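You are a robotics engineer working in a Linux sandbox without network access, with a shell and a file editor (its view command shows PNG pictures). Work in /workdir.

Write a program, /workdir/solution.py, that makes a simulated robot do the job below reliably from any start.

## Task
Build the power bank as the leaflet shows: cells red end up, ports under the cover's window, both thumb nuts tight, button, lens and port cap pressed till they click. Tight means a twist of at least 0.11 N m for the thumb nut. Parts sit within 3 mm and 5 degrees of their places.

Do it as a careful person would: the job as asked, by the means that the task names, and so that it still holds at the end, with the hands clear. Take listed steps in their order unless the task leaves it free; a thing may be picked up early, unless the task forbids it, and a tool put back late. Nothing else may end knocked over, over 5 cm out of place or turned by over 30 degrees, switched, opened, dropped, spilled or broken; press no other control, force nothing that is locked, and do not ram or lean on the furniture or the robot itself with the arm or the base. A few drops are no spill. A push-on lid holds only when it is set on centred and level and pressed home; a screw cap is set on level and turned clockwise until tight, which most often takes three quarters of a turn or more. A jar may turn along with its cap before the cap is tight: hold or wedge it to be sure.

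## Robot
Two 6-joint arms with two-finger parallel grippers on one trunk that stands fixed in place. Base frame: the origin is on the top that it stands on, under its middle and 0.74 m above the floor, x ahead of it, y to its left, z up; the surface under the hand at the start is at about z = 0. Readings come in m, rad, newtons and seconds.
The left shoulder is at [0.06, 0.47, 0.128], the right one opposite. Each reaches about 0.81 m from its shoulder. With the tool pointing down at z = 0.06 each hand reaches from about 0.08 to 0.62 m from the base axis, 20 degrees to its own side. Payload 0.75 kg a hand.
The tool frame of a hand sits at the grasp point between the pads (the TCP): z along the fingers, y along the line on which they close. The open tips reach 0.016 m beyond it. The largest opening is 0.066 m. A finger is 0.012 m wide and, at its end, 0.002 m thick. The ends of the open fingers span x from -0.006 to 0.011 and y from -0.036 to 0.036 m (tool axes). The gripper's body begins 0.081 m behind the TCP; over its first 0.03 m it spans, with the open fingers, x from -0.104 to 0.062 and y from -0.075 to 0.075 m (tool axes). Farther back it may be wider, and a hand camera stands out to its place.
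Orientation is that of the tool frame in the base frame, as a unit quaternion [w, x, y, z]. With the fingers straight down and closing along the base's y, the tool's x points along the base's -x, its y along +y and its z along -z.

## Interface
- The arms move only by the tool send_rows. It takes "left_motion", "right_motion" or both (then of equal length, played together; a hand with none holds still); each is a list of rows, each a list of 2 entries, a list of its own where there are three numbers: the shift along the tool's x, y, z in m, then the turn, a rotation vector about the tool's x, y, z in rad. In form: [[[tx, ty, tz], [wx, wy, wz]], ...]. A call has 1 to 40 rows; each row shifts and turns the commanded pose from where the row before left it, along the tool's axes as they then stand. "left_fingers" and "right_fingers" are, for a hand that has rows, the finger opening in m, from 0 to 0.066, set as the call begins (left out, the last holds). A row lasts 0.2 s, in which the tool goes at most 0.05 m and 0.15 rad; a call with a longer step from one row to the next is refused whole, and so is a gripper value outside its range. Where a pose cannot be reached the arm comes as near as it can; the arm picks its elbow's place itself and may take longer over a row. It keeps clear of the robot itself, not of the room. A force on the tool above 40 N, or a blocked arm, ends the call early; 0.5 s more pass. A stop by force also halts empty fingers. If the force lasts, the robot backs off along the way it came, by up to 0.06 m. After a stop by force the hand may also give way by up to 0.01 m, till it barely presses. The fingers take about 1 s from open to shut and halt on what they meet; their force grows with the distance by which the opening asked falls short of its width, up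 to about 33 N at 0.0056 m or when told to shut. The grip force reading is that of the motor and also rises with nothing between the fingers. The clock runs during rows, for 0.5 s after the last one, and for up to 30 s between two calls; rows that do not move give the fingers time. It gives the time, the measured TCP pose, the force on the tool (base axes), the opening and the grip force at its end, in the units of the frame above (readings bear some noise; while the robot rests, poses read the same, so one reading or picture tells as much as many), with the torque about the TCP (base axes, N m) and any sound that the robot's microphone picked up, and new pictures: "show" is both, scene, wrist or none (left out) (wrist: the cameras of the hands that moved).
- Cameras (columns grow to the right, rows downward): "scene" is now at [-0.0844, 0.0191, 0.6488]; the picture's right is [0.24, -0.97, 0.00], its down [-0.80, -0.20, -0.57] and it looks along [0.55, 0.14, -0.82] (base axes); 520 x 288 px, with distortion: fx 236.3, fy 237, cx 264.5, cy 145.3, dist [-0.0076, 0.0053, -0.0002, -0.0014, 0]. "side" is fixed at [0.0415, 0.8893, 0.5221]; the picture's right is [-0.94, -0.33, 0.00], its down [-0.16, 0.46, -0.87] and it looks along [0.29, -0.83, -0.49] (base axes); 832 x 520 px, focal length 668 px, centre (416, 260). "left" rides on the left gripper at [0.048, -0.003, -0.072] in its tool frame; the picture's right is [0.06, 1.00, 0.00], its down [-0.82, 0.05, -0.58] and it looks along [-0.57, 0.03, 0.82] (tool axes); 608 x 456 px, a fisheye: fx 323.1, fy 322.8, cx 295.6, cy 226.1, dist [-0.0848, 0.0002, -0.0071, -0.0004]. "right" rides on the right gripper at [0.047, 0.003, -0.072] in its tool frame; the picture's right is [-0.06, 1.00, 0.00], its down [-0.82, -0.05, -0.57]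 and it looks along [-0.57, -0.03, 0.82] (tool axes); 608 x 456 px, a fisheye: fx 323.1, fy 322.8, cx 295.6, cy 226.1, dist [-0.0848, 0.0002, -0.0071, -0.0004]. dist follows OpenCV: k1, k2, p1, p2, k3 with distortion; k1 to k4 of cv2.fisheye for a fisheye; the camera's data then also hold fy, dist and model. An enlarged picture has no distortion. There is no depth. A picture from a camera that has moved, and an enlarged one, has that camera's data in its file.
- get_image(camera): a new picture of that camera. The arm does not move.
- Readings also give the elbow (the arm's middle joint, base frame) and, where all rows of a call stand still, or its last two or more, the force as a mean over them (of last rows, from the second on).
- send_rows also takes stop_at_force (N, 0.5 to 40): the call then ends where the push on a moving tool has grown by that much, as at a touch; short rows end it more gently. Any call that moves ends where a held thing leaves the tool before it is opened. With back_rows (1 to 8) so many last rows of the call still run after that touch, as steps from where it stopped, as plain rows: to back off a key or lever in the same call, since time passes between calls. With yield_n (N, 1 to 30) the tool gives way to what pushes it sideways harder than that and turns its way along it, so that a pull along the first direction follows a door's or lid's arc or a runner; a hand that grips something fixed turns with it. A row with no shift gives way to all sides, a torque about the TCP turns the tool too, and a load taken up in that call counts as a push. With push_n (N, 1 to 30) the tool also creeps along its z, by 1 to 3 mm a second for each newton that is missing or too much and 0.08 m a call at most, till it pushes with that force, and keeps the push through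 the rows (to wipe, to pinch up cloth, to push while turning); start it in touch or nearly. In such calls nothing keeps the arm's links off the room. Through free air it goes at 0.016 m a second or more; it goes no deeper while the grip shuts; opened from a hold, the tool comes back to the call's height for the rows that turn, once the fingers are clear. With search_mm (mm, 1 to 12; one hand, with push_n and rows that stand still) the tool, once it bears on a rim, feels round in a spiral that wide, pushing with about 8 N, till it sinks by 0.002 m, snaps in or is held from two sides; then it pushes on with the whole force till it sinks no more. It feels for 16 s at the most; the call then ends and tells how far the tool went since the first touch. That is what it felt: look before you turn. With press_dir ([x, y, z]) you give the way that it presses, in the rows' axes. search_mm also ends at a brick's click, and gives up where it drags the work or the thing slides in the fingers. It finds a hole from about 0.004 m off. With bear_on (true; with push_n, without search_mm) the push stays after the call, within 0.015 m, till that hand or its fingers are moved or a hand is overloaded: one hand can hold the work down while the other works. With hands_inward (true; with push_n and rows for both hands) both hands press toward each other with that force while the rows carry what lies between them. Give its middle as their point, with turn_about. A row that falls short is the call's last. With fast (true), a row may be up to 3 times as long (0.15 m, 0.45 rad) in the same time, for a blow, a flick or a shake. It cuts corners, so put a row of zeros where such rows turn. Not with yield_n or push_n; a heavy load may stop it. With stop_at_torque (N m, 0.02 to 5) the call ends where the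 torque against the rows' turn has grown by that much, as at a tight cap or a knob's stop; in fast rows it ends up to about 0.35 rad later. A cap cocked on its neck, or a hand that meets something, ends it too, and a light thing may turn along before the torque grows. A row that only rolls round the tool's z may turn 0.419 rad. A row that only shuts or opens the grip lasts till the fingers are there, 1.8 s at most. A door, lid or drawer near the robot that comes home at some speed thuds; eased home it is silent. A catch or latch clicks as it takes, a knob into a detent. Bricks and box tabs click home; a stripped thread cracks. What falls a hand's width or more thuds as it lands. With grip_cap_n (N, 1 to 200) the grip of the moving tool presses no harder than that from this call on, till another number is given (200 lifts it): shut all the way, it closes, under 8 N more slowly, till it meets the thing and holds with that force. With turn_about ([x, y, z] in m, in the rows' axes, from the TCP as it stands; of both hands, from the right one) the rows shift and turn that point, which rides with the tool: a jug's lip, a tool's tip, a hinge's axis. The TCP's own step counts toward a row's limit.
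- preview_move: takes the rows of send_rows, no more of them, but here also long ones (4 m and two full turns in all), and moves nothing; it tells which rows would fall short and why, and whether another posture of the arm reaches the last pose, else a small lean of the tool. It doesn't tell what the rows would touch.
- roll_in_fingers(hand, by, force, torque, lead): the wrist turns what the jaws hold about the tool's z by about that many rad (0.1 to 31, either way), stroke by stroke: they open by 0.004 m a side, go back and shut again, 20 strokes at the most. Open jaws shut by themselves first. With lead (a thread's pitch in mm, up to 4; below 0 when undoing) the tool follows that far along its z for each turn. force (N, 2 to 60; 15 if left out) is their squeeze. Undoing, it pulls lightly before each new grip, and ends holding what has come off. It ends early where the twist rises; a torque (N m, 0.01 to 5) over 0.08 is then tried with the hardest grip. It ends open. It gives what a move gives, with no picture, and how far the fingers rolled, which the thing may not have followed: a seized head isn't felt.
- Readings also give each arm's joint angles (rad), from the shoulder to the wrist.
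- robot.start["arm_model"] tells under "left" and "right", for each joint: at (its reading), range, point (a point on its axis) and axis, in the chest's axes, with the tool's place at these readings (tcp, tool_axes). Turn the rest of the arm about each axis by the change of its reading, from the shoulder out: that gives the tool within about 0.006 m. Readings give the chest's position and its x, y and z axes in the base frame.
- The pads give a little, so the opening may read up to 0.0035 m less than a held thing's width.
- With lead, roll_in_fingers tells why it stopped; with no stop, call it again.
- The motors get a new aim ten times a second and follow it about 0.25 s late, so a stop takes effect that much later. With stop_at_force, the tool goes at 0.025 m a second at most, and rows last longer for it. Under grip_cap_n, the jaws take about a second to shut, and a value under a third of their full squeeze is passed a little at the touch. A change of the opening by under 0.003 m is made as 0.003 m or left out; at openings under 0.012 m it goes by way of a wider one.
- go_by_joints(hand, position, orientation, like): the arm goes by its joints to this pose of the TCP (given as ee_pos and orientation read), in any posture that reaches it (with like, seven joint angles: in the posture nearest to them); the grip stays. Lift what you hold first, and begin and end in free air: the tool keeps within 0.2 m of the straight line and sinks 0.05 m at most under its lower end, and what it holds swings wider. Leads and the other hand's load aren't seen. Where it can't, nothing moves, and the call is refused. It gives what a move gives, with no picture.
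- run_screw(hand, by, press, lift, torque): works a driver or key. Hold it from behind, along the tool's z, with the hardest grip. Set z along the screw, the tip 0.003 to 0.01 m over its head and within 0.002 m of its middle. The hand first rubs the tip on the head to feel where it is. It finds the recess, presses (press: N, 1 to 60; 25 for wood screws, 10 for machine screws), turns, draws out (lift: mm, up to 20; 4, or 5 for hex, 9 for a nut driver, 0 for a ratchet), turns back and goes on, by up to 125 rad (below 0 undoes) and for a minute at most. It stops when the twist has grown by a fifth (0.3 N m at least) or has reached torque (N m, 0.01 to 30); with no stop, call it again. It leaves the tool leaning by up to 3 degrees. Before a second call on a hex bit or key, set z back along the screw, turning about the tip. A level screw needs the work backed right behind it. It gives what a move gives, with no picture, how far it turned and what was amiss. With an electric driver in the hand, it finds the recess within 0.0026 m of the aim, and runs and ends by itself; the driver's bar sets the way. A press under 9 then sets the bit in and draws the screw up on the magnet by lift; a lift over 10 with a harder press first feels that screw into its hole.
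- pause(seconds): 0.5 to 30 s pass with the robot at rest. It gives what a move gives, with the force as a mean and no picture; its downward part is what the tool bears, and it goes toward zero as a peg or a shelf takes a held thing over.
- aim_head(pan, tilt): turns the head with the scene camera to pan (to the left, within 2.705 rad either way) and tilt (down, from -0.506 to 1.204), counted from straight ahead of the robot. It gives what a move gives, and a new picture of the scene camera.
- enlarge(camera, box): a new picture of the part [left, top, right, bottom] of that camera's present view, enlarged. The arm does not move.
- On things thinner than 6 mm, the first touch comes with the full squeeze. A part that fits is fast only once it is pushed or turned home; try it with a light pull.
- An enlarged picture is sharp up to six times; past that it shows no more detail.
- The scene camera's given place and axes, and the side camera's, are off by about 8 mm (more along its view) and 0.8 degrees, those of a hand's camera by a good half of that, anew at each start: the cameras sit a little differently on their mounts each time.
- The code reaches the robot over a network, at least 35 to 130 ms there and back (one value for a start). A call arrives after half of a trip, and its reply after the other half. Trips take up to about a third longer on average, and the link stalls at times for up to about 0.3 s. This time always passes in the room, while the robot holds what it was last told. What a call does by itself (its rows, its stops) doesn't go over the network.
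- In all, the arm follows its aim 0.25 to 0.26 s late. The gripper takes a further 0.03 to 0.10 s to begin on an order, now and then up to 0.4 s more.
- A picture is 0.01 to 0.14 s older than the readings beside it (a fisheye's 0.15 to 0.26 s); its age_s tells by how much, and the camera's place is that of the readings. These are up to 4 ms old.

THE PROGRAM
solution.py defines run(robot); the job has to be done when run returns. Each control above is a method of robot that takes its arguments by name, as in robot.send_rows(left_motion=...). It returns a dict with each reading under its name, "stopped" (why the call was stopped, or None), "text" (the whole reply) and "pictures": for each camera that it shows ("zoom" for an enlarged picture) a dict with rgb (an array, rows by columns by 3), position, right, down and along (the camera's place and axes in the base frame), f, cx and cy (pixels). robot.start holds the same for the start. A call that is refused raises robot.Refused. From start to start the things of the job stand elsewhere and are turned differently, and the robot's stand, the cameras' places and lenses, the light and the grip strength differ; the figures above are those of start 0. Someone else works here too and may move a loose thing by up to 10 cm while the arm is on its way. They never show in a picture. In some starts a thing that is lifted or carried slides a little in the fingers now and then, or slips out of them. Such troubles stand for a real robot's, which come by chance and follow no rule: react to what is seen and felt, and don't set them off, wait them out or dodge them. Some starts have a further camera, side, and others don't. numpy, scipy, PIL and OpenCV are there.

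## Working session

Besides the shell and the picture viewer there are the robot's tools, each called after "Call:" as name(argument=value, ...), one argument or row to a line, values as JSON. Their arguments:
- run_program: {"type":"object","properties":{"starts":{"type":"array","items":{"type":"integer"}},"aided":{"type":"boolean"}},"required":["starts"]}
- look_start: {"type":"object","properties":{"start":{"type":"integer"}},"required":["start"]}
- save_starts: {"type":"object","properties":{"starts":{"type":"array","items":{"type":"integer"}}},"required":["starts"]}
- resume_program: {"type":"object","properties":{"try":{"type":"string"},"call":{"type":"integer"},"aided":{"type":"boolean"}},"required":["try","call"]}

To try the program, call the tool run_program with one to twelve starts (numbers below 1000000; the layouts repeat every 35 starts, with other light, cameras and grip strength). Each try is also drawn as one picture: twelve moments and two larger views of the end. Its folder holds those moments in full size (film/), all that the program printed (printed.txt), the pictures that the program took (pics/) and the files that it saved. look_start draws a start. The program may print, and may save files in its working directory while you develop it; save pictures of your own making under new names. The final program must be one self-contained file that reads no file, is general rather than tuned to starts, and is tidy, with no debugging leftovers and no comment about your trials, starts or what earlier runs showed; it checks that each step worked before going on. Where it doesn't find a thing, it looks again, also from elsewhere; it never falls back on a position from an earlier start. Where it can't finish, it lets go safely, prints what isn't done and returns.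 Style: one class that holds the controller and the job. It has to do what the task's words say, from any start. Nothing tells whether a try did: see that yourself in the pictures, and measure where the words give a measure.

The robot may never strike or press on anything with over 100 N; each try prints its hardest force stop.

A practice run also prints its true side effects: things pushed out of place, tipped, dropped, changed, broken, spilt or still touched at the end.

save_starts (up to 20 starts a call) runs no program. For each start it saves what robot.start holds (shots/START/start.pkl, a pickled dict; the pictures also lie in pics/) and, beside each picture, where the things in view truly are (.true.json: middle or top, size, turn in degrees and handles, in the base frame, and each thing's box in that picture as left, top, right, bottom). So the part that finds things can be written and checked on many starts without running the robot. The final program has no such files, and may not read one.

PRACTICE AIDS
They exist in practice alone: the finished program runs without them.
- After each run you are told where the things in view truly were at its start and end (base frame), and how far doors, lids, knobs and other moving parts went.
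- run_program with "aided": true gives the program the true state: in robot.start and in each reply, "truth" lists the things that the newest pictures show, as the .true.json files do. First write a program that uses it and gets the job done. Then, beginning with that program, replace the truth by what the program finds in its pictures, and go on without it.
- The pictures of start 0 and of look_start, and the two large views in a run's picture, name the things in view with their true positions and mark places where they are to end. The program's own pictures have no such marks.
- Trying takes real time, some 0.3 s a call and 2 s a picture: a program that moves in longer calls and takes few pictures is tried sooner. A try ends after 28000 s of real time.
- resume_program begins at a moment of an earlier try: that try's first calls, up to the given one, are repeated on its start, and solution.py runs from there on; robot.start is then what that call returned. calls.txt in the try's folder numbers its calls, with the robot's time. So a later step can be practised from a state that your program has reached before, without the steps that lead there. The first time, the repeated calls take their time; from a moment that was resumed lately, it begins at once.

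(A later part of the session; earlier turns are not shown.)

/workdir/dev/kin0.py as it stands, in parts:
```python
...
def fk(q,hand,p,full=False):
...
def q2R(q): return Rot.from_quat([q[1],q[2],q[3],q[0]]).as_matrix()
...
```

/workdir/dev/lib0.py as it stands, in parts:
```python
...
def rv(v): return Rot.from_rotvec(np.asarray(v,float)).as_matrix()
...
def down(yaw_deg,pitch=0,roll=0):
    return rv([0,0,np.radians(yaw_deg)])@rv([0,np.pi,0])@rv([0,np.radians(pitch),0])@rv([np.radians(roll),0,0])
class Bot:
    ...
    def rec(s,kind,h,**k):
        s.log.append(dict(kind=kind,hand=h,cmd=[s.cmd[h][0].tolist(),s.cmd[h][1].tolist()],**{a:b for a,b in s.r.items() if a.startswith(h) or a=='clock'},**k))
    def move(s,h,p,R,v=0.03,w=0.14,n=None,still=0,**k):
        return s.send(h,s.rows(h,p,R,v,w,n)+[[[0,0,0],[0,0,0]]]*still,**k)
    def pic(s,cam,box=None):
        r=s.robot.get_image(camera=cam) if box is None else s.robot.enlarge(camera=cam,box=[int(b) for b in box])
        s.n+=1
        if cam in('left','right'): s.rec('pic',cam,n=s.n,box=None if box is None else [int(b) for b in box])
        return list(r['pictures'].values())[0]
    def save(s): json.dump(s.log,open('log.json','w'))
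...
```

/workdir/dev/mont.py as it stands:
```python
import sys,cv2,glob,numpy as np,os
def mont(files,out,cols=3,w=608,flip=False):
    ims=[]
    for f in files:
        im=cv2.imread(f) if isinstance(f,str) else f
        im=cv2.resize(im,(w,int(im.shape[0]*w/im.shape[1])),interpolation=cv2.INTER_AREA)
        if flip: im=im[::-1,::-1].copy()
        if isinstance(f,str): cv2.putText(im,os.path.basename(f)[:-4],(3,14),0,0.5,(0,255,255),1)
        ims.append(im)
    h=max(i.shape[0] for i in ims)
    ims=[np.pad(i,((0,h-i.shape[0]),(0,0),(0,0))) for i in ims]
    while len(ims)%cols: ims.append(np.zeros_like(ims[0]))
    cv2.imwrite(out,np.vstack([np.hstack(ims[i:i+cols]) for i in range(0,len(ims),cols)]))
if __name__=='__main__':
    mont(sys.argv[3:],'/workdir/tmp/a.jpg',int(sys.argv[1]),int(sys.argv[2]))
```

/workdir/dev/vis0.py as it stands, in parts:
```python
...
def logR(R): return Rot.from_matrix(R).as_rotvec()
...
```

```bash
cd /workdir; cat > dev/kin1.py <<'E'
import sys;sys.path.insert(0,'/workdir/dev')
from kin0 import *
np.set_printoptions(linewidth=200,suppress=True,precision=2)
P=np.array([.06,.47,.1268,.05955,.3,.3,.1985])
groups,G=pickle.load(open('tmp/groups2k.pkl','rb'))
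for run in('005_start0','005_start1'):
  for h in('left','right'):
    gs=[g for g in groups if g['run']==run and g['log']['hand']==h];A=[];b=[];info=[]
    for g in gs:
        l=g['log'];q=np.delete(l[h+'_joint angles'],2);t,R,ax,pts=fk(q,h,P,True);tc=g['t0']
        cols=[np.r_[np.cross(a,tc-p),a] for a,p in zip(ax,pts)]
        J=np.array([np.r_[np.cross(a,t-p),a] for a,p in zip(ax,pts)]).T
        tau=J.T@np.r_[l[h+'_ft_force'],l[h+'_ft_torque']]
        m=[(1.2,(pts[1]+pts[2])/2),(1.0,(pts[2]+pts[4])/2),(1.0,(pts[4]+t)/2)]
        gt=[sum(mm*9.81*np.cross(c-pts[j],[0,0,-1])@ax[j] for mm,c in m[k:]) for j,k in((1,0),(2,1),(4,2))]
        base=[np.r_[e,0,0,0] for e in np.eye(3)]+[np.r_[np.cross(e,tc-pts[0]),e] for e in np.eye(3)]
        mount=[np.r_[e,0,0,0] for e in R.T]+[np.r_[0,0,0,e] for e in R.T]
        comp=[cols[j]*x for j,x in zip((1,2,4),gt)];fr=[cols[j]*tau[j] for j in range(3)]
        A.append(np.array(cols+base+mount+comp+fr).T);b.append(np.r_[g['t']-g['t0'],logR(g['R']@g['R0'].T)]);info.append(np.r_[q,tau,gt])
    A=np.array(A);b=np.array(b);W=np.r_[[1/.0003]*3,[1/.001]*3]
    print('=====',run,h,len(gs))
    for name,sd in(('joints+mount',[.05]*6+[1e-9]*6+[.003]*3+[.01]*3+[1e-9]*6),('base+mount',[1e-9]*6+[.03]*3+[.05]*3+[.003]*3+[.01]*3+[1e-9]*6),('j+b+m',[.05]*6+[.03]*3+[.05]*3+[.003]*3+[.01]*3+[1e-9]*6),('j+m+comp',[.05]*6+[1e-9]*6+[.003]*3+[.01]*3+[.01]*3+[1e-9]*3),('j+b+m+comp',[.05]*6+[.03]*3+[.05]*3+[.003]*3+[.01]*3+[.01]*3+[1e-9]*3),('all',[.05]*6+[.03]*3+[.05]*3+[.003]*3+[.01]*3+[.01]*6)):
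        M=(A*W[None,:,None]).reshape(-1,A.shape[2]);y=(b*W).ravel();x=np.linalg.solve(M.T@M+np.diag(np.array(sd)**-2.),M.T@y);r=b-A@x
        print(name,'rms mm',r[:,:3].std(0)*1000,'deg',np.degrees(r[:,3:].std(0)));print('    j',np.degrees(x[:6]),'base',x[6:9]*1000,np.degrees(x[9:12]),'mnt',x[12:15]*1000,np.degrees(x[15:18]),'c',np.degrees(x[18:]))
    if h=='left':
        for rr,i in zip(r,info): print(rr[:3]*1000,np.degrees(rr[3:]),i)
E
python3 dev/kin1.py
```

```text
===== 005_start0 left 17
joints+mount rms mm [0.4  0.34 0.16] deg [0.03 0.05 0.09]
    j [ 0.7   0.14 -0.06 -1.49 -0.56 -1.39] base [-0. -0. -0.] [ 0. -0. -0.] mnt [-2.17 -1.22 -0.13] [-0.22 -0.27  0.15] c [0. 0. 0. 0. 0. 0.]
base+mount rms mm [0.53 0.88 1.25] deg [0.28 0.12 0.14]
    j [ 0. -0. -0. -0. -0. -0.] base [  4.9    1.22 -10.72] [ 0.57 -1.3  -0.5 ] mnt [-2.25  0.18 -7.31] [-0.27 -0.39  1.93] c [-0. -0.  0.  0. -0.  0.]
j+b+m rms mm [0.25 0.29 0.15] deg [0.03 0.05 0.09]
    j [ 0.23  0.06 -0.36 -1.43 -0.26 -1.66] base [-1.14 -0.75 -2.17] [ 0.1   0.01 -0.23] mnt [-2.13 -1.34 -0.74] [-0.22 -0.27  0.12] c [ 0. -0.  0.  0.  0.  0.]
j+m+comp rms mm [0.4  0.33 0.17] deg [0.03 0.05 0.09]
    j [ 0.7   0.06  0.35 -1.49 -0.41 -1.38] base [-0. -0. -0.] [ 0. -0. -0.] mnt [-2.19 -1.22  0.67] [-0.22 -0.27  0.16] c [ 0.01 -0.12  0.33  0.   -0.   -0.  ]
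j+b+m+comp rms mm [0.25 0.29 0.15] deg [0.03 0.05 0.09]
    j [ 0.24  0.02  0.04 -1.45 -0.2  -1.65] base [-1.1  -0.79 -2.4 ] [ 0.09  0.01 -0.24] mnt [-2.13 -1.34 -0.65] [-0.22 -0.27  0.12] c [ 0.   -0.1   0.17  0.   -0.   -0.  ]
all rms mm [0.25 0.29 0.15] deg [0.03 0.05 0.09]
    j [ 0.24  0.02  0.08 -1.44 -0.22 -1.64] base [-1.03 -0.74 -2.43] [ 0.09  0.01 -0.24] mnt [-2.12 -1.34 -0.76] [-0.22 -0.27  0.12] c [ 0.   -0.11  0.18  0.02 -0.    0.  ]
[ 0.02  0.33 -0.05] [-0.02 -0.03 -0.04] [ 0.48 -0.16  1.86  0.    1.46  0.48  0.31  0.15 -3.68  0.12 -2.13 -0.02  4.63  4.36 -0.02]
[-0.07 -0.04 -0.07] [-0.    0.   -0.06] [ 0.78  0.07  1.58  0.    1.49  0.79 -0.33  0.72  4.52 -0.1   2.51 -0.03  6.42  4.4   0.  ]
[-0.44  0.17 -0.14] [-0.06 -0.08 -0.07] [ 0.79  0.25  1.44  0.    1.46  0.8  -0.48  1.17  4.99 -0.18  3.44 -0.01  7.71  4.38 -0.01]
[ 0.11 -0.52  0.2 ] [ 0.01 -0.01  0.01] [ 0.98  0.72  0.74 -0.    1.69  0.98 -0.37  3.59  6.49 -0.06  4.88 -0.04 10.55  4.38 -0.  ]
[ 0.32 -0.18  0.29] [ 0.01  0.09 -0.03] [ 1.11  0.57  1.15 -0.    1.45  1.11 -0.06 -0.5  -5.57  0.07 -4.32 -0.04  9.74  4.33 -0.03]
[-0.3   0.02 -0.14] [-0.05 -0.02  0.01] [ 1.11  0.56  0.97 -0.    1.65  0.34 -0.51  3.14  2.58 -0.14  0.45  0.05  9.71  4.38 -0.04]
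[-0.16 -0.37 -0.05] [ 0.06 -0.04  0.02] [ 1.02  0.3   1.36 -0.01  1.5  -0.55  0.51 -0.65 -5.09  0.11 -3.37  0.01  8.08  4.37 -0.03]
[-0.2  -0.37 -0.06] [ 0.02 -0.01  0.08] [ 0.94  0.14  1.65 -0.01  1.38 -0.63  0.42 -0.18 -4.5   0.11 -2.8  -0.03  6.84  4.28 -0.03]
[ 0.01  0.25 -0.16] [ 0.03 -0.01  0.08] [ 0.64 -0.19  2.03 -0.    1.32 -0.93  0.21 -0.06 -4.22  0.02 -2.32 -0.02  4.26  4.25 -0.01]
[ 0.53  0.21 -0.07] [0.05 0.09 0.06] [ 0.7   0.2   1.47 -0.    1.47 -0.87 -0.26  1.26  4.64 -0.22  2.5  -0.05  7.4   4.39  0.  ]
[-0.17 -0.17 -0.23] [-0.04 -0.05  0.07] [ 1.04 -0.12  1.88 -0.    1.39 -0.53 -0.14  0.07 -4.02 -0.01 -2.33 -0.02  4.94  4.31 -0.02]
[0.06 0.7  0.27] [-0.    0.02 -0.31] [ 0.94  0.08  1.56 -0.    1.5   0.94  0.28 -0.08  0.77  0.18  0.89 -0.04  6.56  4.4  -0.  ]
[-0.21  0.04  0.05] [ 0.02  0.01 -0.  ] [ 0.87  0.02  1.73 -0.    1.41  1.65  0.02 -0.29 -4.38 -0.03 -2.55 -0.05  5.99  4.33 -0.02]
[ 0.03 -0.06  0.19] [0.01 0.03 0.04] [ 0.83 -0.04  1.79 -0.01  1.4   2.4   0.15  0.18 -3.62  0.04 -2.23 -0.03  5.58  4.32 -0.01]
[ 0.28 -0.21 -0.12] [0.02 0.05 0.04] [ 0.93  0.09  1.68 -0.01  1.37  2.5  -0.33  1.21  4.82 -0.06  2.99 -0.    6.55  4.33  0.  ]
[-0.17  0.16  0.02] [ 0.02 -0.06  0.06] [ 0.45 -0.3   2.12  0.    1.32  2.02  0.47 -0.1  -3.78  0.27 -2.63 -0.    3.43  4.28  0.  ]
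[0.35 0.02 0.08] [0.01 0.03 0.06] [ 0.49  0.    1.72  0.    1.41  2.06 -0.19  0.65  4.25 -0.17  2.23 -0.06  5.9   4.37  0.01]
===== 005_start0 right 6
joints+mount rms mm [0.63 0.63 0.34] deg [0.06 0.08 0.05]
    j [ 1.93 -0.1   0.44 -3.27 -2.75 -1.81] base [-0.  0. -0.] [-0. -0.  0.] mnt [ 2.32 -1.85  1.5 ] [ 0.17 -0.31  0.11] c [ 0. -0. -0.  0. -0.  0.]
base+mount rms mm [2.73 0.69 2.  ] deg [0.2  0.18 0.62]
    j [ 0. -0. -0. -0. -0. -0.] base [ 12.69   1.45 -24.42] [ 0.39 -3.65  1.88] mnt [ 2.07 -4.16 -3.  ] [ 0.24 -0.63 -1.91] c [ 0. -0.  0.  0.  0.  0.]
j+b+m rms mm [0.05 0.21 0.26] deg [0.05 0.04 0.04]
    j [ 0.48 -0.07  0.23 -3.14 -2.8  -2.64] base [-7.27  2.57 -1.81] [-0.23 -0.09  0.48] mnt [ 2.06 -1.59 -0.9 ] [ 0.21 -0.23 -0.04] c [ 0. -0. -0. -0. -0. -0.]
j+m+comp rms mm [0.57 0.66 0.25] deg [0.03 0.07 0.05]
    j [ 1.92 -0.49  0.8  -3.25 -2.72 -1.78] base [-0.  0. -0.] [-0. -0.  0.] mnt [ 2.24 -1.79  1.87] [ 0.21 -0.32  0.08] c [ 0.04 -0.08 -0.12  0.   -0.    0.  ]
j+b+m+comp rms mm [0.08 0.21 0.25] deg [0.04 0.04 0.04]
    j [ 0.51 -0.41  0.41 -3.15 -2.72 -2.58] base [-6.61  2.85 -2.34] [-0.23 -0.06  0.51] mnt [ 2.04 -1.59 -0.48] [ 0.23 -0.24 -0.03] c [ 0.02 -0.03 -0.11 -0.   -0.   -0.  ]
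all rms mm [0.07 0.19 0.24] deg [0.03 0.04 0.05]
    j [ 0.48 -0.45  0.22 -3.21 -2.76 -2.62] base [-7.15  3.13 -1.43] [-0.23 -0.    0.48] mnt [ 2.04 -1.59  0.2 ] [ 0.22 -0.23 -0.03] c [ 0.02  0.02 -0.08 -0.04 -0.01 -0.  ]
===== 005_start1 left 17
joints+mount rms mm [0.98 0.44 0.43] deg [0.06 0.04 0.05]
    j [-1.46 -0.29  0.06  3.04  0.48 -1.5 ] base [0. 0. 0.] [-0. -0.  0.] mnt [-4.47  1.63  9.22] [-0.27  0.75 -0.24] c [ 0.  0. -0. -0.  0. -0.]
base+mount rms mm [1.01 1.43 3.33] deg [0.51 0.36 0.32]
    j [-0.  0. -0.  0. -0. -0.] base [-6.5  -2.78  8.52] [-1.59  2.15  0.74] mnt [-4.3   2.03 14.5 ] [-0.09  0.99  0.16] c [ 0. -0. -0. -0.  0. -0.]
j+b+m rms mm [0.15 0.12 0.25] deg [0.03 0.04 0.04]
    j [-0.45  0.08  0.38  3.21  0.07 -0.74] base [ 3.1   3.41 -5.35] [-0.11 -0.31  0.45] mnt [-4.65  2.01  1.54] [-0.27  0.73 -0.01] c [-0. -0. -0.  0. -0. -0.]
j+m+comp rms mm [0.98 0.43 0.36] deg [0.05 0.05 0.05]
    j [-1.46 -0.42  0.17  3.04  0.68 -1.47] base [0. 0. 0.] [-0.  0.  0.] mnt [-4.51  1.63 10.36] [-0.27  0.74 -0.2 ] c [ 0.01 -0.07 -0.76 -0.   -0.   -0.  ]
j+b+m+comp rms mm [0.15 0.12 0.25] deg [0.03 0.03 0.04]
    j [-0.46  0.13  0.31  3.23  0.01 -0.76] base [ 3.03  3.46 -5.16] [-0.1  -0.31  0.46] mnt [-4.64  2.01  1.43] [-0.27  0.73 -0.01] c [-0.    0.02 -0.11 -0.    0.   -0.  ]
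all rms mm [0.15 0.12 0.24] deg [0.03 0.03 0.04]
    j [-0.46  0.13 -0.04  3.23  0.05 -0.76] base [ 3.01  3.46 -5.54] [-0.1  -0.31  0.46] mnt [-4.65  2.01  1.25] [-0.27  0.73 -0.02] c [-0.    0.09 -0.04 -0.    0.01 -0.  ]
[-0.1  -0.19 -0.31] [-0.01  0.   -0.08] [ 0.48 -0.16  1.85 -0.    1.46  0.48 -0.2   0.03 -3.8  -0.07 -2.21 -0.01  4.65  4.37 -0.02]
[ 0.06 -0.03 -0.3 ] [-0.01 -0.03 -0.06] [ 0.79  0.07  1.57 -0.    1.5   0.79 -0.49  0.75  4.06 -0.22  2.18 -0.05  6.49  4.4  -0.  ]
[0.07 0.09 0.  ] [-0.01 -0.03 -0.03] [ 0.8   0.25  1.43 -0.01  1.47  0.8  -0.6   1.4   5.05 -0.19  3.31 -0.02  7.76  4.38 -0.01]
[ 0.18  0.24 -0.11] [-0.03 -0.03  0.02] [ 0.98  0.73  0.72 -0.01  1.7   0.98 -0.16  3.29  6.31  0.    5.01 -0.08 10.61  4.37 -0.01]
[-0.08  0.14 -0.16] [-0.02  0.07 -0.05] [ 1.11  0.58  1.15 -0.01  1.46  1.11 -0.18 -0.71 -5.42  0.01 -4.11  0.    9.76  4.32 -0.04]
[-0.07  0.16 -0.08] [-0.02  0.02  0.02] [ 1.11  0.56  0.98 -0.01  1.65  0.33  0.18  3.49  2.49  0.09  0.18  0.01  9.72  4.37 -0.04]
[-0.12 -0.21  0.27] [ 0.01 -0.02  0.06] [ 1.02  0.3   1.37 -0.01  1.51 -0.55  0.54 -0.29 -4.74  0.3  -3.29  0.05  8.1   4.36 -0.04]
[-0.24 -0.07  0.19] [ 0.08 -0.01  0.03] [ 0.94  0.14  1.65 -0.01  1.38 -0.63  0.39 -0.26 -4.56  0.16 -2.82 -0.02  6.86  4.28 -0.03]
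[-0.24  0.02  0.27] [0.01 0.01 0.04] [ 0.65 -0.19  2.02 -0.01  1.33 -0.92  0.19 -0.41 -4.31  0.03 -2.28  0.02  4.28  4.25 -0.02]
[ 0.26 -0.16  0.46] [0.04 0.04 0.04] [ 0.7   0.2   1.47 -0.01  1.47 -0.87 -0.34  1.3   5.09 -0.2   2.9  -0.03  7.42  4.39  0.  ]
[ 0.14  0.05 -0.14] [-0.08 -0.04  0.03] [ 1.04 -0.11  1.88 -0.01  1.4  -0.53 -0.17 -0.26 -4.23 -0.03 -2.35 -0.01  4.97  4.3  -0.02]
[-0.05  0.06 -0.45] [ 0.01 -0.06 -0.06] [ 0.94  0.08  1.56 -0.01  1.5   0.93  0.13  0.81  4.39  0.08  2.65 -0.05  6.56  4.4  -0.  ]
[-0.11  0.11 -0.1 ] [-0.03 -0.   -0.05] [ 0.88  0.02  1.72 -0.01  1.42  1.65  0.49 -0.04 -4.5   0.34 -2.82 -0.01  6.03  4.32 -0.02]
[ 0.27 -0.07  0.33] [-0.01  0.01  0.01] [ 0.83 -0.03  1.78 -0.01  1.41  2.4   0.76  0.17 -3.63  0.49 -2.32 -0.02  5.62  4.32 -0.02]
[-0.05 -0.05  0.18] [0.02 0.02 0.04] [ 0.93  0.1   1.67 -0.01  1.38  2.5  -0.74  0.77  4.28 -0.3   2.84 -0.04  6.62  4.32 -0.01]
[ 0.05 -0.1  -0.06] [-0.02  0.05  0.02] [ 0.45 -0.3   2.13 -0.01  1.33  2.02  0.34 -0.23 -3.97  0.17 -2.54  0.02  3.43  4.27 -0.01]
[ 0.02  0.   -0.02] [0.01 0.03 0.02] [ 0.49  0.01  1.72 -0.    1.41  2.06 -0.38  0.87  4.06 -0.27  2.03 -0.04  5.96  4.36  0.  ]
===== 005_start1 right 7
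joints+mount rms mm [0.91 0.43 1.29] deg [0.34 0.21 0.2 ]
    j [-0.94 -1.37  0.33  3.24 -0.11 -2.51] base [ 0. -0. -0.] [ 0.  0. -0.] mnt [-0.64 -0.9   6.53] [-0.02  0.16 -0.04] c [-0.  0.  0.  0.  0.  0.]
base+mount rms mm [1.72 1.18 1.51] deg [0.26 0.22 0.55]
    j [-0. -0. -0.  0. -0. -0.] base [-4.42  1.47 -4.53] [ 2.46  2.18 -0.29] mnt [-0.08 -2.    0.59] [-0.2   0.08 -1.63] c [-0. -0.  0. -0. -0. -0.]
j+b+m rms mm [0.56 0.66 1.07] deg [0.28 0.17 0.07]
    j [-0.11 -1.26  0.15  2.28 -0.13 -1.77] base [ 2.32 -2.31 -5.31] [ 0.45  1.01 -0.11] mnt [-0.1  -0.8   0.11] [0.01 0.07 0.01] c [-0.  0.  0. -0.  0. -0.]
j+m+comp rms mm [1.03 0.43 1.1 ] deg [0.16 0.14 0.15]
    j [-0.92 -0.69 -2.89  3.04  0.16 -2.53] base [-0. -0.  0.] [ 0.  0. -0.] mnt [-0.41 -0.7   6.14] [-0.33  0.22  0.  ] c [-0.06  0.73  3.19  0.    0.   -0.  ]
j+b+m+comp rms mm [0.62 0.4  0.88] deg [0.15 0.12 0.07]
    j [-0.22  0.06 -3.16  2.35 -0.35 -2.  ] base [ 0.03 -3.49  0.  ] [ 0.27  0.8  -0.22] mnt [-0.08 -0.7   1.17] [-0.24  0.16  0.01] c [-0.08  0.72  2.19 -0.    0.   -0.  ]
all rms mm [0.56 0.44 0.73] deg [0.11 0.11 0.07]
    j [-0.52  0.28 -3.92  2.12 -0.18 -2.52] base [-4.73 -1.36 -4.1 ] [ 0.6   0.86 -0.52] mnt [ 0.07 -0.25 -1.96] [-0.19  0.19 -0.03] c [-0.08  0.85  2.18 -0.31  0.08 -0.04]
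```

```bash
cd /workdir; cat >> dev/kin0.py <<'E'
PK=np.array([.06,.47,.1268,.05955,.3,.3,.1985])
def jac(q,h):
    t,R,ax,pts=fk(q,h,PK,True);return t,R,np.array([np.r_[np.cross(a,t-p),a] for a,p in zip(ax,pts)]).T
def ik(p,R,q,h):
    q=np.array(q,float)
    for _ in range(20):
        t,Rc,J=jac(q,h);e=np.r_[p-t,logR(R@Rc.T)];q+=np.linalg.solve(J.T@J+1e-6*np.eye(6),J.T@e)
    return q
E
cat > dev/t3.py <<'E'
import sys;sys.path.insert(0,'/workdir/dev')
from kin0 import *
np.set_printoptions(linewidth=200,suppress=True,precision=2)
for r in('005_start0','005_start1'):
  for l in [l for l in json.load(open(f'runs/{r}/log.json')) if l['kind']=='move'][:25]:
    h=l['hand'];q=np.delete(l[h+'_joint angles'],2);qc=ik(np.array(l['cmd'][0]),np.array(l['cmd'][1]),q,h)
    t,R,J=jac(q,h);tau=J.T@np.r_[l[h+'_ft_force'],l[h+'_ft_torque']]
    print(h[0],q[1:3],np.round((q-qc)*1000,1),tau)
E
python3 dev/t3.py
```

```text
r [-0.14  1.67] [ -5.4  15.2 -10.4   5.    2.6  -7.4] [ 0.06 -0.27 -4.    0.   -2.12  0.04]
l [-0.16  1.86] [ 1.6 15.1 -1.8  2.   4.1  3.6] [ 0.31  0.15 -3.68  0.12 -2.13 -0.02]
l [0.07 1.58] [ -1.4 -11.9  14.1   0.   -5.9  -0.4] [-0.33  0.72  4.52 -0.1   2.51 -0.03]
l [0.25 1.44] [-7.8 -8.9 13.9  0.   2.4 -5.8] [-0.48  1.17  4.99 -0.18  3.44 -0.01]
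l [0.72 0.74] [-1.8 -6.2  9.6 -2.  -2.   0.2] [-0.37  3.59  6.49 -0.06  4.88 -0.04]
l [0.57 1.15] [ -2.1  40.4 -11.5  -3.    6.6  -1.1] [-0.06 -0.5  -5.57  0.07 -4.32 -0.04]
l [0.56 0.97] [-1.1 32.9 -2.  -3.   5.6  6.3] [-0.51  3.14  2.58 -0.14  0.45  0.05]
l [0.3  1.36] [  6.4  33.4 -12.7  -7.    6.7   6.2] [ 0.51 -0.65 -5.09  0.11 -3.37  0.01]
l [0.14 1.65] [ 8.5 28.2 -9.3 -5.   7.5 10.3] [ 0.42 -0.18 -4.5   0.11 -2.8  -0.03]
l [-0.19  2.03] [ 7.5 17.3 -3.7 -2.  -0.2  9.3] [ 0.21 -0.06 -4.22  0.02 -2.32 -0.02]
l [0.2  1.47] [-0.9 -8.8 11.2 -2.  -4.1  0.9] [-0.26  1.26  4.64 -0.22  2.5  -0.05]
l [-0.12  1.88] [ 1.2 19.9 -2.2 -2.  -0.2  3. ] [-0.14  0.07 -4.02 -0.01 -2.33 -0.02]
l [0.08 1.56] [ 6.5 -7.7  5.9 -3.   2.2  2.5] [ 0.28 -0.08  0.77  0.18  0.89 -0.04]
l [0.02 1.73] [ 5.8 22.1 -8.2 -3.   5.5 -1.6] [ 0.02 -0.29 -4.38 -0.03 -2.55 -0.05]
l [-0.04  1.79] [ 4.  16.4 -1.9 -5.  -0.1 -2.8] [ 0.15  0.18 -3.62  0.04 -2.23 -0.03]
l [0.09 1.68] [ -0.5 -16.8  14.7  -5.   -1.5  -2.3] [-0.33  1.21  4.82 -0.06  2.99 -0.  ]
l [-0.3   2.12] [ 5.9  9.9 -4.   2.  -7.5  2.1] [ 0.47 -0.1  -3.78  0.27 -2.63 -0.  ]
l [0.   1.72] [  0.7 -19.7  17.8   2.   -6.7  -3.1] [-0.19  0.65  4.25 -0.17  2.23 -0.06]
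l [-0.51  1.98] [ 1.   4.8 -2.2  5.  -6.2  1. ] [ 0.33 -0.15 -3.73  0.3  -2.47  0.02]
r [0.2  1.39] [ -4.7 -19.2  12.8   7.    0.8  -6.7] [-0.13  1.17  4.92  0.04  3.42 -0.01]
r [0.7  0.76] [ -3.8 -26.2  28.6   5.  -12.   -3.8] [-0.31  3.77  6.95 -0.05  5.2  -0.05]
r [0.56 1.16] [-2.1 28.4 -4.5  2.   1.6 -4.1] [-0.35 -1.65 -6.25 -0.02 -4.29 -0.05]
r [0.34 1.63] [ 3.6 17.3  0.6  3.  -0.5  2.6] [ 0.15 -0.35 -4.68  0.11 -2.83  0.04]
r [0.45 1.41] [  0.5 -20.8  17.3   3.   -7.1  -1.5] [0.21 1.6  5.15 0.01 2.92 0.02]
r [0.45 1.24] [-3.8 11.9 19.8 -0.  -8.3  4. ] [-0.1   3.63  3.17 -0.    0.48  0.01]
r [-0.17  1.69] [  3.6 -12.8  13.6  -7.   -3.4  -3.4] [ 0.05  0.81  3.77  0.05  1.59 -0.05]
l [-0.16  1.85] [-2.4 17.1 -8.8 -2.   7.1 -2.4] [-0.2   0.03 -3.8  -0.07 -2.21 -0.01]
l [0.07 1.57] [ 1.6 -2.9  4.1 -3.   2.1  1.6] [-0.49  0.75  4.06 -0.22  2.18 -0.05]
l [0.25 1.43] [-2.8 -1.9  2.9 -5.   9.4 -2.8] [-0.6   1.4   5.05 -0.19  3.31 -0.02]
l [0.73 0.72] [ -3.8   8.8 -12.4  -7.   11.   -5.8] [-0.16  3.29  6.31  0.    5.01 -0.08]
l [0.58 1.15] [ -1.1  45.4 -13.5  -7.   11.6  -1.1] [-0.18 -0.71 -5.42  0.01 -4.11  0.  ]
l [0.56 0.98] [-1.1 35.9  3.  -7.   4.6  1.3] [0.18 3.49 2.49 0.09 0.18 0.01]
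l [0.3  1.37] [  8.4  37.4  -9.7 -10.    8.7  11.2] [ 0.54 -0.29 -4.74  0.3  -3.29  0.05]
l [0.14 1.65] [  6.5  31.2  -9.3 -12.    5.5  10.3] [ 0.39 -0.26 -4.56  0.16 -2.82 -0.02]
l [-0.19  2.02] [ 9.5 19.3 -8.7 -9.   4.8 11.3] [ 0.19 -0.41 -4.31  0.03 -2.28  0.02]
l [0.2  1.47] [ 2.1 -5.8  4.2 -9.   0.9  2.9] [-0.34  1.3   5.09 -0.2   2.9  -0.03]
l [-0.11  1.88] [  4.2  24.9  -5.2 -10.    4.8   6. ] [-0.17 -0.26 -4.23 -0.03 -2.35 -0.01]
l [0.08 1.56] [  9.5  -7.7  10.9 -10.   -1.8   1.5] [ 0.13  0.81  4.39  0.08  2.65 -0.05]
l [0.02 1.72] [ 10.8  27.1 -12.2  -7.    6.5   2.4] [ 0.49 -0.04 -4.5   0.34 -2.82 -0.01]
l [-0.03  1.78] [ 7.  23.4 -7.9 -5.   4.9  0.2] [ 0.76  0.17 -3.63  0.49 -2.32 -0.02]
l [0.1  1.67] [-0.5 -6.8  7.7 -7.   5.5 -0.3] [-0.74  0.77  4.28 -0.3   2.84 -0.04]
l [-0.3   2.13] [ 5.9 10.9 -2.  -5.  -0.5  6.1] [ 0.34 -0.23 -3.97  0.17 -2.54  0.02]
l [0.01 1.72] [ -1.3 -11.7  10.8  -3.   -1.7  -1.1] [-0.38  0.87  4.06 -0.27  2.03 -0.04]
l [-0.5   1.98] [ 1.  10.8 -5.2  3.  -1.2  7. ] [ 0.11 -0.06 -3.42  0.13 -2.23  0.03]
r [0.22 1.39] [ 0.3 -7.2 12.8 -9.   4.8 -6.7] [-0.03  1.04  4.32  0.06  3.03 -0.03]
r [0.72 0.74] [ 0.2 -5.2 16.6 -9.  -7.  -6.8] [-0.29  2.94  5.76 -0.08  4.43 -0.05]
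r [0.57 1.16] [  2.9  38.4  -1.5 -10.    2.6  -4.1] [ 0.   -0.17 -4.85  0.02 -3.8  -0.03]
r [0.35 1.63] [  5.6  27.3   2.6 -10.    3.5   5.6] [ 0.24  0.03 -4.31  0.15 -2.77  0.02]
r [0.47 1.41] [  2.5  -6.8  11.3 -10.   -3.1   0.5] [-0.11  1.51  4.84 -0.03  2.71  0.04]
r [0.47 1.24] [  2.2  32.9  13.8 -12.   -7.3   4. ] [-0.09  3.02  2.06  0.03 -0.11  0.06]
```

```bash
cd /workdir; cat > solution.py <<'E'
import sys; sys.path.insert(0,'/workdir/dev')
from lib0 import *
import kin0
def run(robot):
    b=Bot(robot)
    b.move('right',[0.28,-0.25,0.25],down(0))
    sd=robot.start['pictures']['side']
    p=np.array([0.33,0.28,0.17]);d=p+[0,0,.03]-sd['position'];d/=np.linalg.norm(d)
    z=np.array([0,0,-1.]);z-=d*(z@d);z/=np.linalg.norm(z)
    def shot():
        c=p-z*.06-sd['position'];u=416+sd['f']*(c@sd['right'])/(c@sd['along']);v=260+sd['f']*(c@sd['down'])/(c@sd['along'])
        b.pic('side',[u-160,v-100,u+160,v+100]);b.rec('x','left')
        c=p-z*.02-sd['position'];u=416+sd['f']*(c@sd['right'])/(c@sd['along']);v=260+sd['f']*(c@sd['down'])/(c@sd['along'])
        b.pic('side',[u-80,v-50,u+80,v+50]);b.pic('left')
    y=-d;R=np.array([np.cross(y,z),y,z]).T
    b.move('left',p,R,still=3);shot()
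    R=R@rv([0,0,np.pi/2]);b.move('left',p,R,still=3);shot()
    b.move('left',p,R,still=5,fingers=0.018);shot()
    # joint tests
    h='left';b.move(h,[0.308,0.17,0.2],down(-90),still=3)
    q=kin0.ik(*b.cmd[h],np.delete(b.r[h+'_joint angles'],2),h);q0=q.copy()
    for j in range(6):
        for s in [3]*7+[-3]*14+[3]*7:
            q[j]+=s/1000;t,R=kin0.fk(q,h,kin0.PK);b.move(h,t,R,n=1);b.log[-1].update(j=j,qc=q.tolist())
    b.save()
E
```

```text
(no output)
```

Call:
run_program(
  starts=[0],
)

```text
start 0: the program ran to its end; ended at 144 s after 182 calls; force stops 0; side effects: none; picture: runs/006_start0/film.png
truly, at the start (base frame, m): cell cage middle [0.456, 0.183, 0.028], turned -122.0 degrees; cell middle [0.264, 0.478, 0.041], turned 172.0 degrees; cell middle [0.248, 0.39, 0.041], turned -90.0 degrees; cell middle [0.248, 0.34, 0.041], turned -90.0 degrees; cell middle [0.248, 0.29, 0.041], turned -90.0 degrees; cell middle [0.3, 0.44, 0.041], turned -90.0 degrees; cell middle [0.3, 0.39, 0.041], turned -90.0 degrees; cell middle [0.3, 0.34, 0.041], turned -90.0 degrees; cell middle [0.3, 0.29, 0.041], turned -90.0 degrees; contact plate middle [0.251, 0.01, 0.022], turned -90.0 degrees; spacer middle [0.325, -0.149, 0.006], turned -97.0 degrees; spacer middle [0.215, -0.084, 0.014], turned 175.0 degrees; charger board middle [0.331, 0.01, 0.026], turned -90.0 degrees; orange case middle [0.413, 0.405, 0.054], turned -90.0 degrees; top cover middle [0.418, 0.01, 0.026], turned -90.0 degrees; thumb nut middle [0.241, -0.15, 0.009], turned -64.0 degrees
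truly, at the end (base frame, m): cell cage middle [0.456, 0.183, 0.028], turned -122.0 degrees; cell middle [0.264, 0.478, 0.041], turned 172.0 degrees; cell middle [0.248, 0.39, 0.041], turned -90.0 degrees; cell middle [0.248, 0.34, 0.041], turned -90.0 degrees; cell middle [0.248, 0.29, 0.041], turned -90.0 degrees; cell middle [0.3, 0.44, 0.041], turned -90.0 degrees; cell middle [0.3, 0.39, 0.041], turned -90.0 degrees; cell middle [0.3, 0.34, 0.041], turned -90.0 degrees; cell middle [0.3, 0.29, 0.041], turned -90.0 degrees; contact plate middle [0.251, 0.01, 0.022], turned -90.0 degrees; spacer middle [0.325, -0.149, 0.006], turned -97.0 degrees; spacer middle [0.215, -0.084, 0.014], turned 175.0 degrees; charger board middle [0.331, 0.01, 0.026], turned -90.0 degrees; orange case middle [0.413, 0.405, 0.054], turned -90.0 degrees; top cover middle [0.418, 0.01, 0.026], turned -90.0 degrees; thumb nut middle [0.241, -0.15, 0.009], turned -64.0 degrees
```

```bash
cd /workdir; cat > dev/t4.py <<'E'
import sys;sys.path.insert(0,'/workdir/dev')
from kin0 import *
import glob
np.set_printoptions(linewidth=220,suppress=True,precision=1)
run=sorted(glob.glob('runs/*'))[-1]
L=[l for l in json.load(open(run+'/log.json')) if 'j' in l];h='left'
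def qest(l):
    q0=np.delete(l[h+'_joint angles'],2);t,R,J=jac(q0,h);e=np.r_[l[h+'_ee_pos']-t,logR(q2R(l[h+'_orientation'])@R.T)];W=np.r_[[1/.0001]*3,[1/.0006]*3]
    M=J*W[:,None];return q0+np.linalg.solve(M.T@M+np.eye(6)/.0006**2,M.T@(e*W))
q0=np.array(L[0]['qc']);q0[0]-=.003
for j in range(6):
    S=[l for l in L if l['j']==j];Q=np.array([qest(l)-q0 for l in S])*1000
    print('joint',j);print(' cmd',np.array([l['qc'][j]-q0[j] for l in S])*1000);print(' act',Q[:,j]);print(' others ptp',np.ptp(Q,axis=0))
E
python3 dev/t4.py; R=$(ls -d runs/*|tail -1); python3 dev/mont.py 2 832 $R/pics/*zoom.png; cat $R/pics/*zoom.json
```

```text
joint 0
 cmd [  3.   6.   9.  12.  15.  18.  21.  18.  15.  12.   9.   6.   3.   0.  -3.  -6.  -9. -12. -15. -18. -21. -18. -15. -12.  -9.  -6.  -3.   0.]
 act [  0.2   4.3   4.7   7.4  10.3  14.6  17.   17.2  17.4  17.3  15.3  13.6   8.4   3.9   2.1  -0.3  -4.4  -6.  -10.7 -11.4 -15.9 -16.  -15.9 -12.7 -10.5  -7.6  -3.5   1.3]
 others ptp [33.5  8.9  7.1  3.4  7.5 11. ]
joint 1
 cmd [  3.   6.   9.  12.  15.  18.  21.  18.  15.  12.   9.   6.   3.   0.  -3.  -6.  -9. -12. -15. -18. -21. -18. -15. -12.  -9.  -6.  -3.   0.]
 act [14.9 14.7 14.6 14.5 14.4 14.5 13.9 14.2 14.  13.9 13.9 14.  13.8 13.7 13.2 13.  12.9 12.3 12.2 10.   5.8  5.4  4.3  4.2  3.8  3.3  3.2  3.5]
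 others ptp [ 1.5 11.7  4.2  3.   9.4  3.9]
joint 2
 cmd [  3.   6.   9.  12.  15.  18.  21.  18.  15.  12.   9.   6.   3.   0.  -3.  -6.  -9. -12. -15. -18. -21. -18. -15. -12.  -9.  -6.  -3.   0.]
 act [ -0.6   3.7   4.1   5.8   6.1  13.4  15.9  16.2  16.3  15.8  14.6   9.3   5.4   0.9   0.5  -1.6  -3.   -7.6 -12.9 -13.4 -18.5 -18.8 -18.8 -12.3 -10.4  -5.6  -5.2  -4.9]
 others ptp [ 2.6  0.8 35.1  4.4  9.7  4.1]
joint 3
 cmd [  3.   6.   9.  12.  15.  18.  21.  18.  15.  12.   9.   6.   3.  -0.  -3.  -6.  -9. -12. -15. -18. -21. -18. -15. -12.  -9.  -6.  -3.  -0.]
 act [ -2.4  -2.3   2.    2.    6.8  11.3  12.2  11.9  12.2  12.1  12.1   5.8   5.8  -4.3  -4.3  -4.3  -9.8  -9.8 -15.6 -15.7 -21.4 -22.4 -22.4 -17.2 -16.3 -16.1  -8.2  -8.2]
 others ptp [ 1.6  1.7  6.3 34.6  4.8  2.5]
joint 4
 cmd [  3.   6.   9.  12.  15.  18.  21.  18.  15.  12.   9.   6.   3.   0.  -3.  -6.  -9. -12. -15. -18. -21. -18. -15. -12.  -9.  -6.  -3.   0.]
 act [  2.9   1.8   3.5   6.7   6.8  17.6  17.8  17.7  17.8  14.1  13.1  12.3   8.8   7.1   5.9   2.1   0.8  -1.3  -9.6 -13.4 -15.2 -15.2 -15.3 -15.5 -12.1 -12.1  -5.1  -4.2]
 others ptp [ 2.3  1.1  2.2  6.  33.3  4.1]
joint 5
 cmd [  3.   6.   9.  12.  15.  18.  21.  18.  15.  12.   9.   6.   3.   0.  -3.  -6.  -9. -12. -15. -18. -21. -18. -15. -12.  -9.  -6.  -3.   0.]
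 act [  5.8   5.7   6.3   7.4  11.4  16.7  17.3  17.3  17.3  17.3   9.1   9.1   9.1   3.3   3.3  -0.   -1.1  -6.4  -6.4 -11.6 -11.7 -11.7 -11.7 -11.7  -6.2  -6.5  -6.5  -1.1]
 others ptp [ 1.4  1.4  2.5  4.1  3.1 29. ]
{"position": [0.0415, 0.8893, 0.5221], "right": [-0.9449, -0.3274, 0.0], "down": [-0.159, 0.4588, -0.8742], "along": [0.2862, -0.826, -0.4856], "f": 1738.0, "cx": 592.8, "cy": 439.4, "age_s": 0.063}{"position": [0.0415, 0.8893, 0.5221], "right": [-0.9449, -0.3274, 0.0], "down": [-0.159, 0.4588, -0.8742], "along": [0.2862, -0.826, -0.4856], "f": 3476.0, "cx": 759.2, "cy": 436.8, "age_s": 0.066}{"position": [0.0415, 0.8893, 0.5221], "right": [-0.9449, -0.3274, 0.0], "down": [-0.159, 0.4588, -0.8742], "along": [0.2862, -0.826, -0.4856], "f": 1738.0, "cx": 592.8, "cy": 439.4, "age_s": 0.111}{"position": [0.0415, 0.8893, 0.5221], "right": [-0.9449, -0.3274, 0.0], "down": [-0.159, 0.4588, -0.8742], "along": [0.2862, -0.826, -0.4856], "f": 3476.0, "cx": 759.2, "cy": 436.8, "age_s": 0.057}{"position": [0.0415, 0.8893, 0.5221], "right": [-0.9449, -0.3274, 0.0], "down": [-0.159, 0.4588, -0.8742], "along": [0.2862, -0.826, -0.4856], "f": 1738.0, "cx": 592.8, "cy": 439.4, "age_s": 0.114}{"position": [0.0415, 0.8893, 0.5221], "right": [-0.9449, -0.3274, 0.0], "down": [-0.159, 0.4588, -0.8742], "along": [0.2862, -0.826, -0.4856], "f": 3476.0, "cx": 759.2, "cy": 436.8, "age_s": 0.117}
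```

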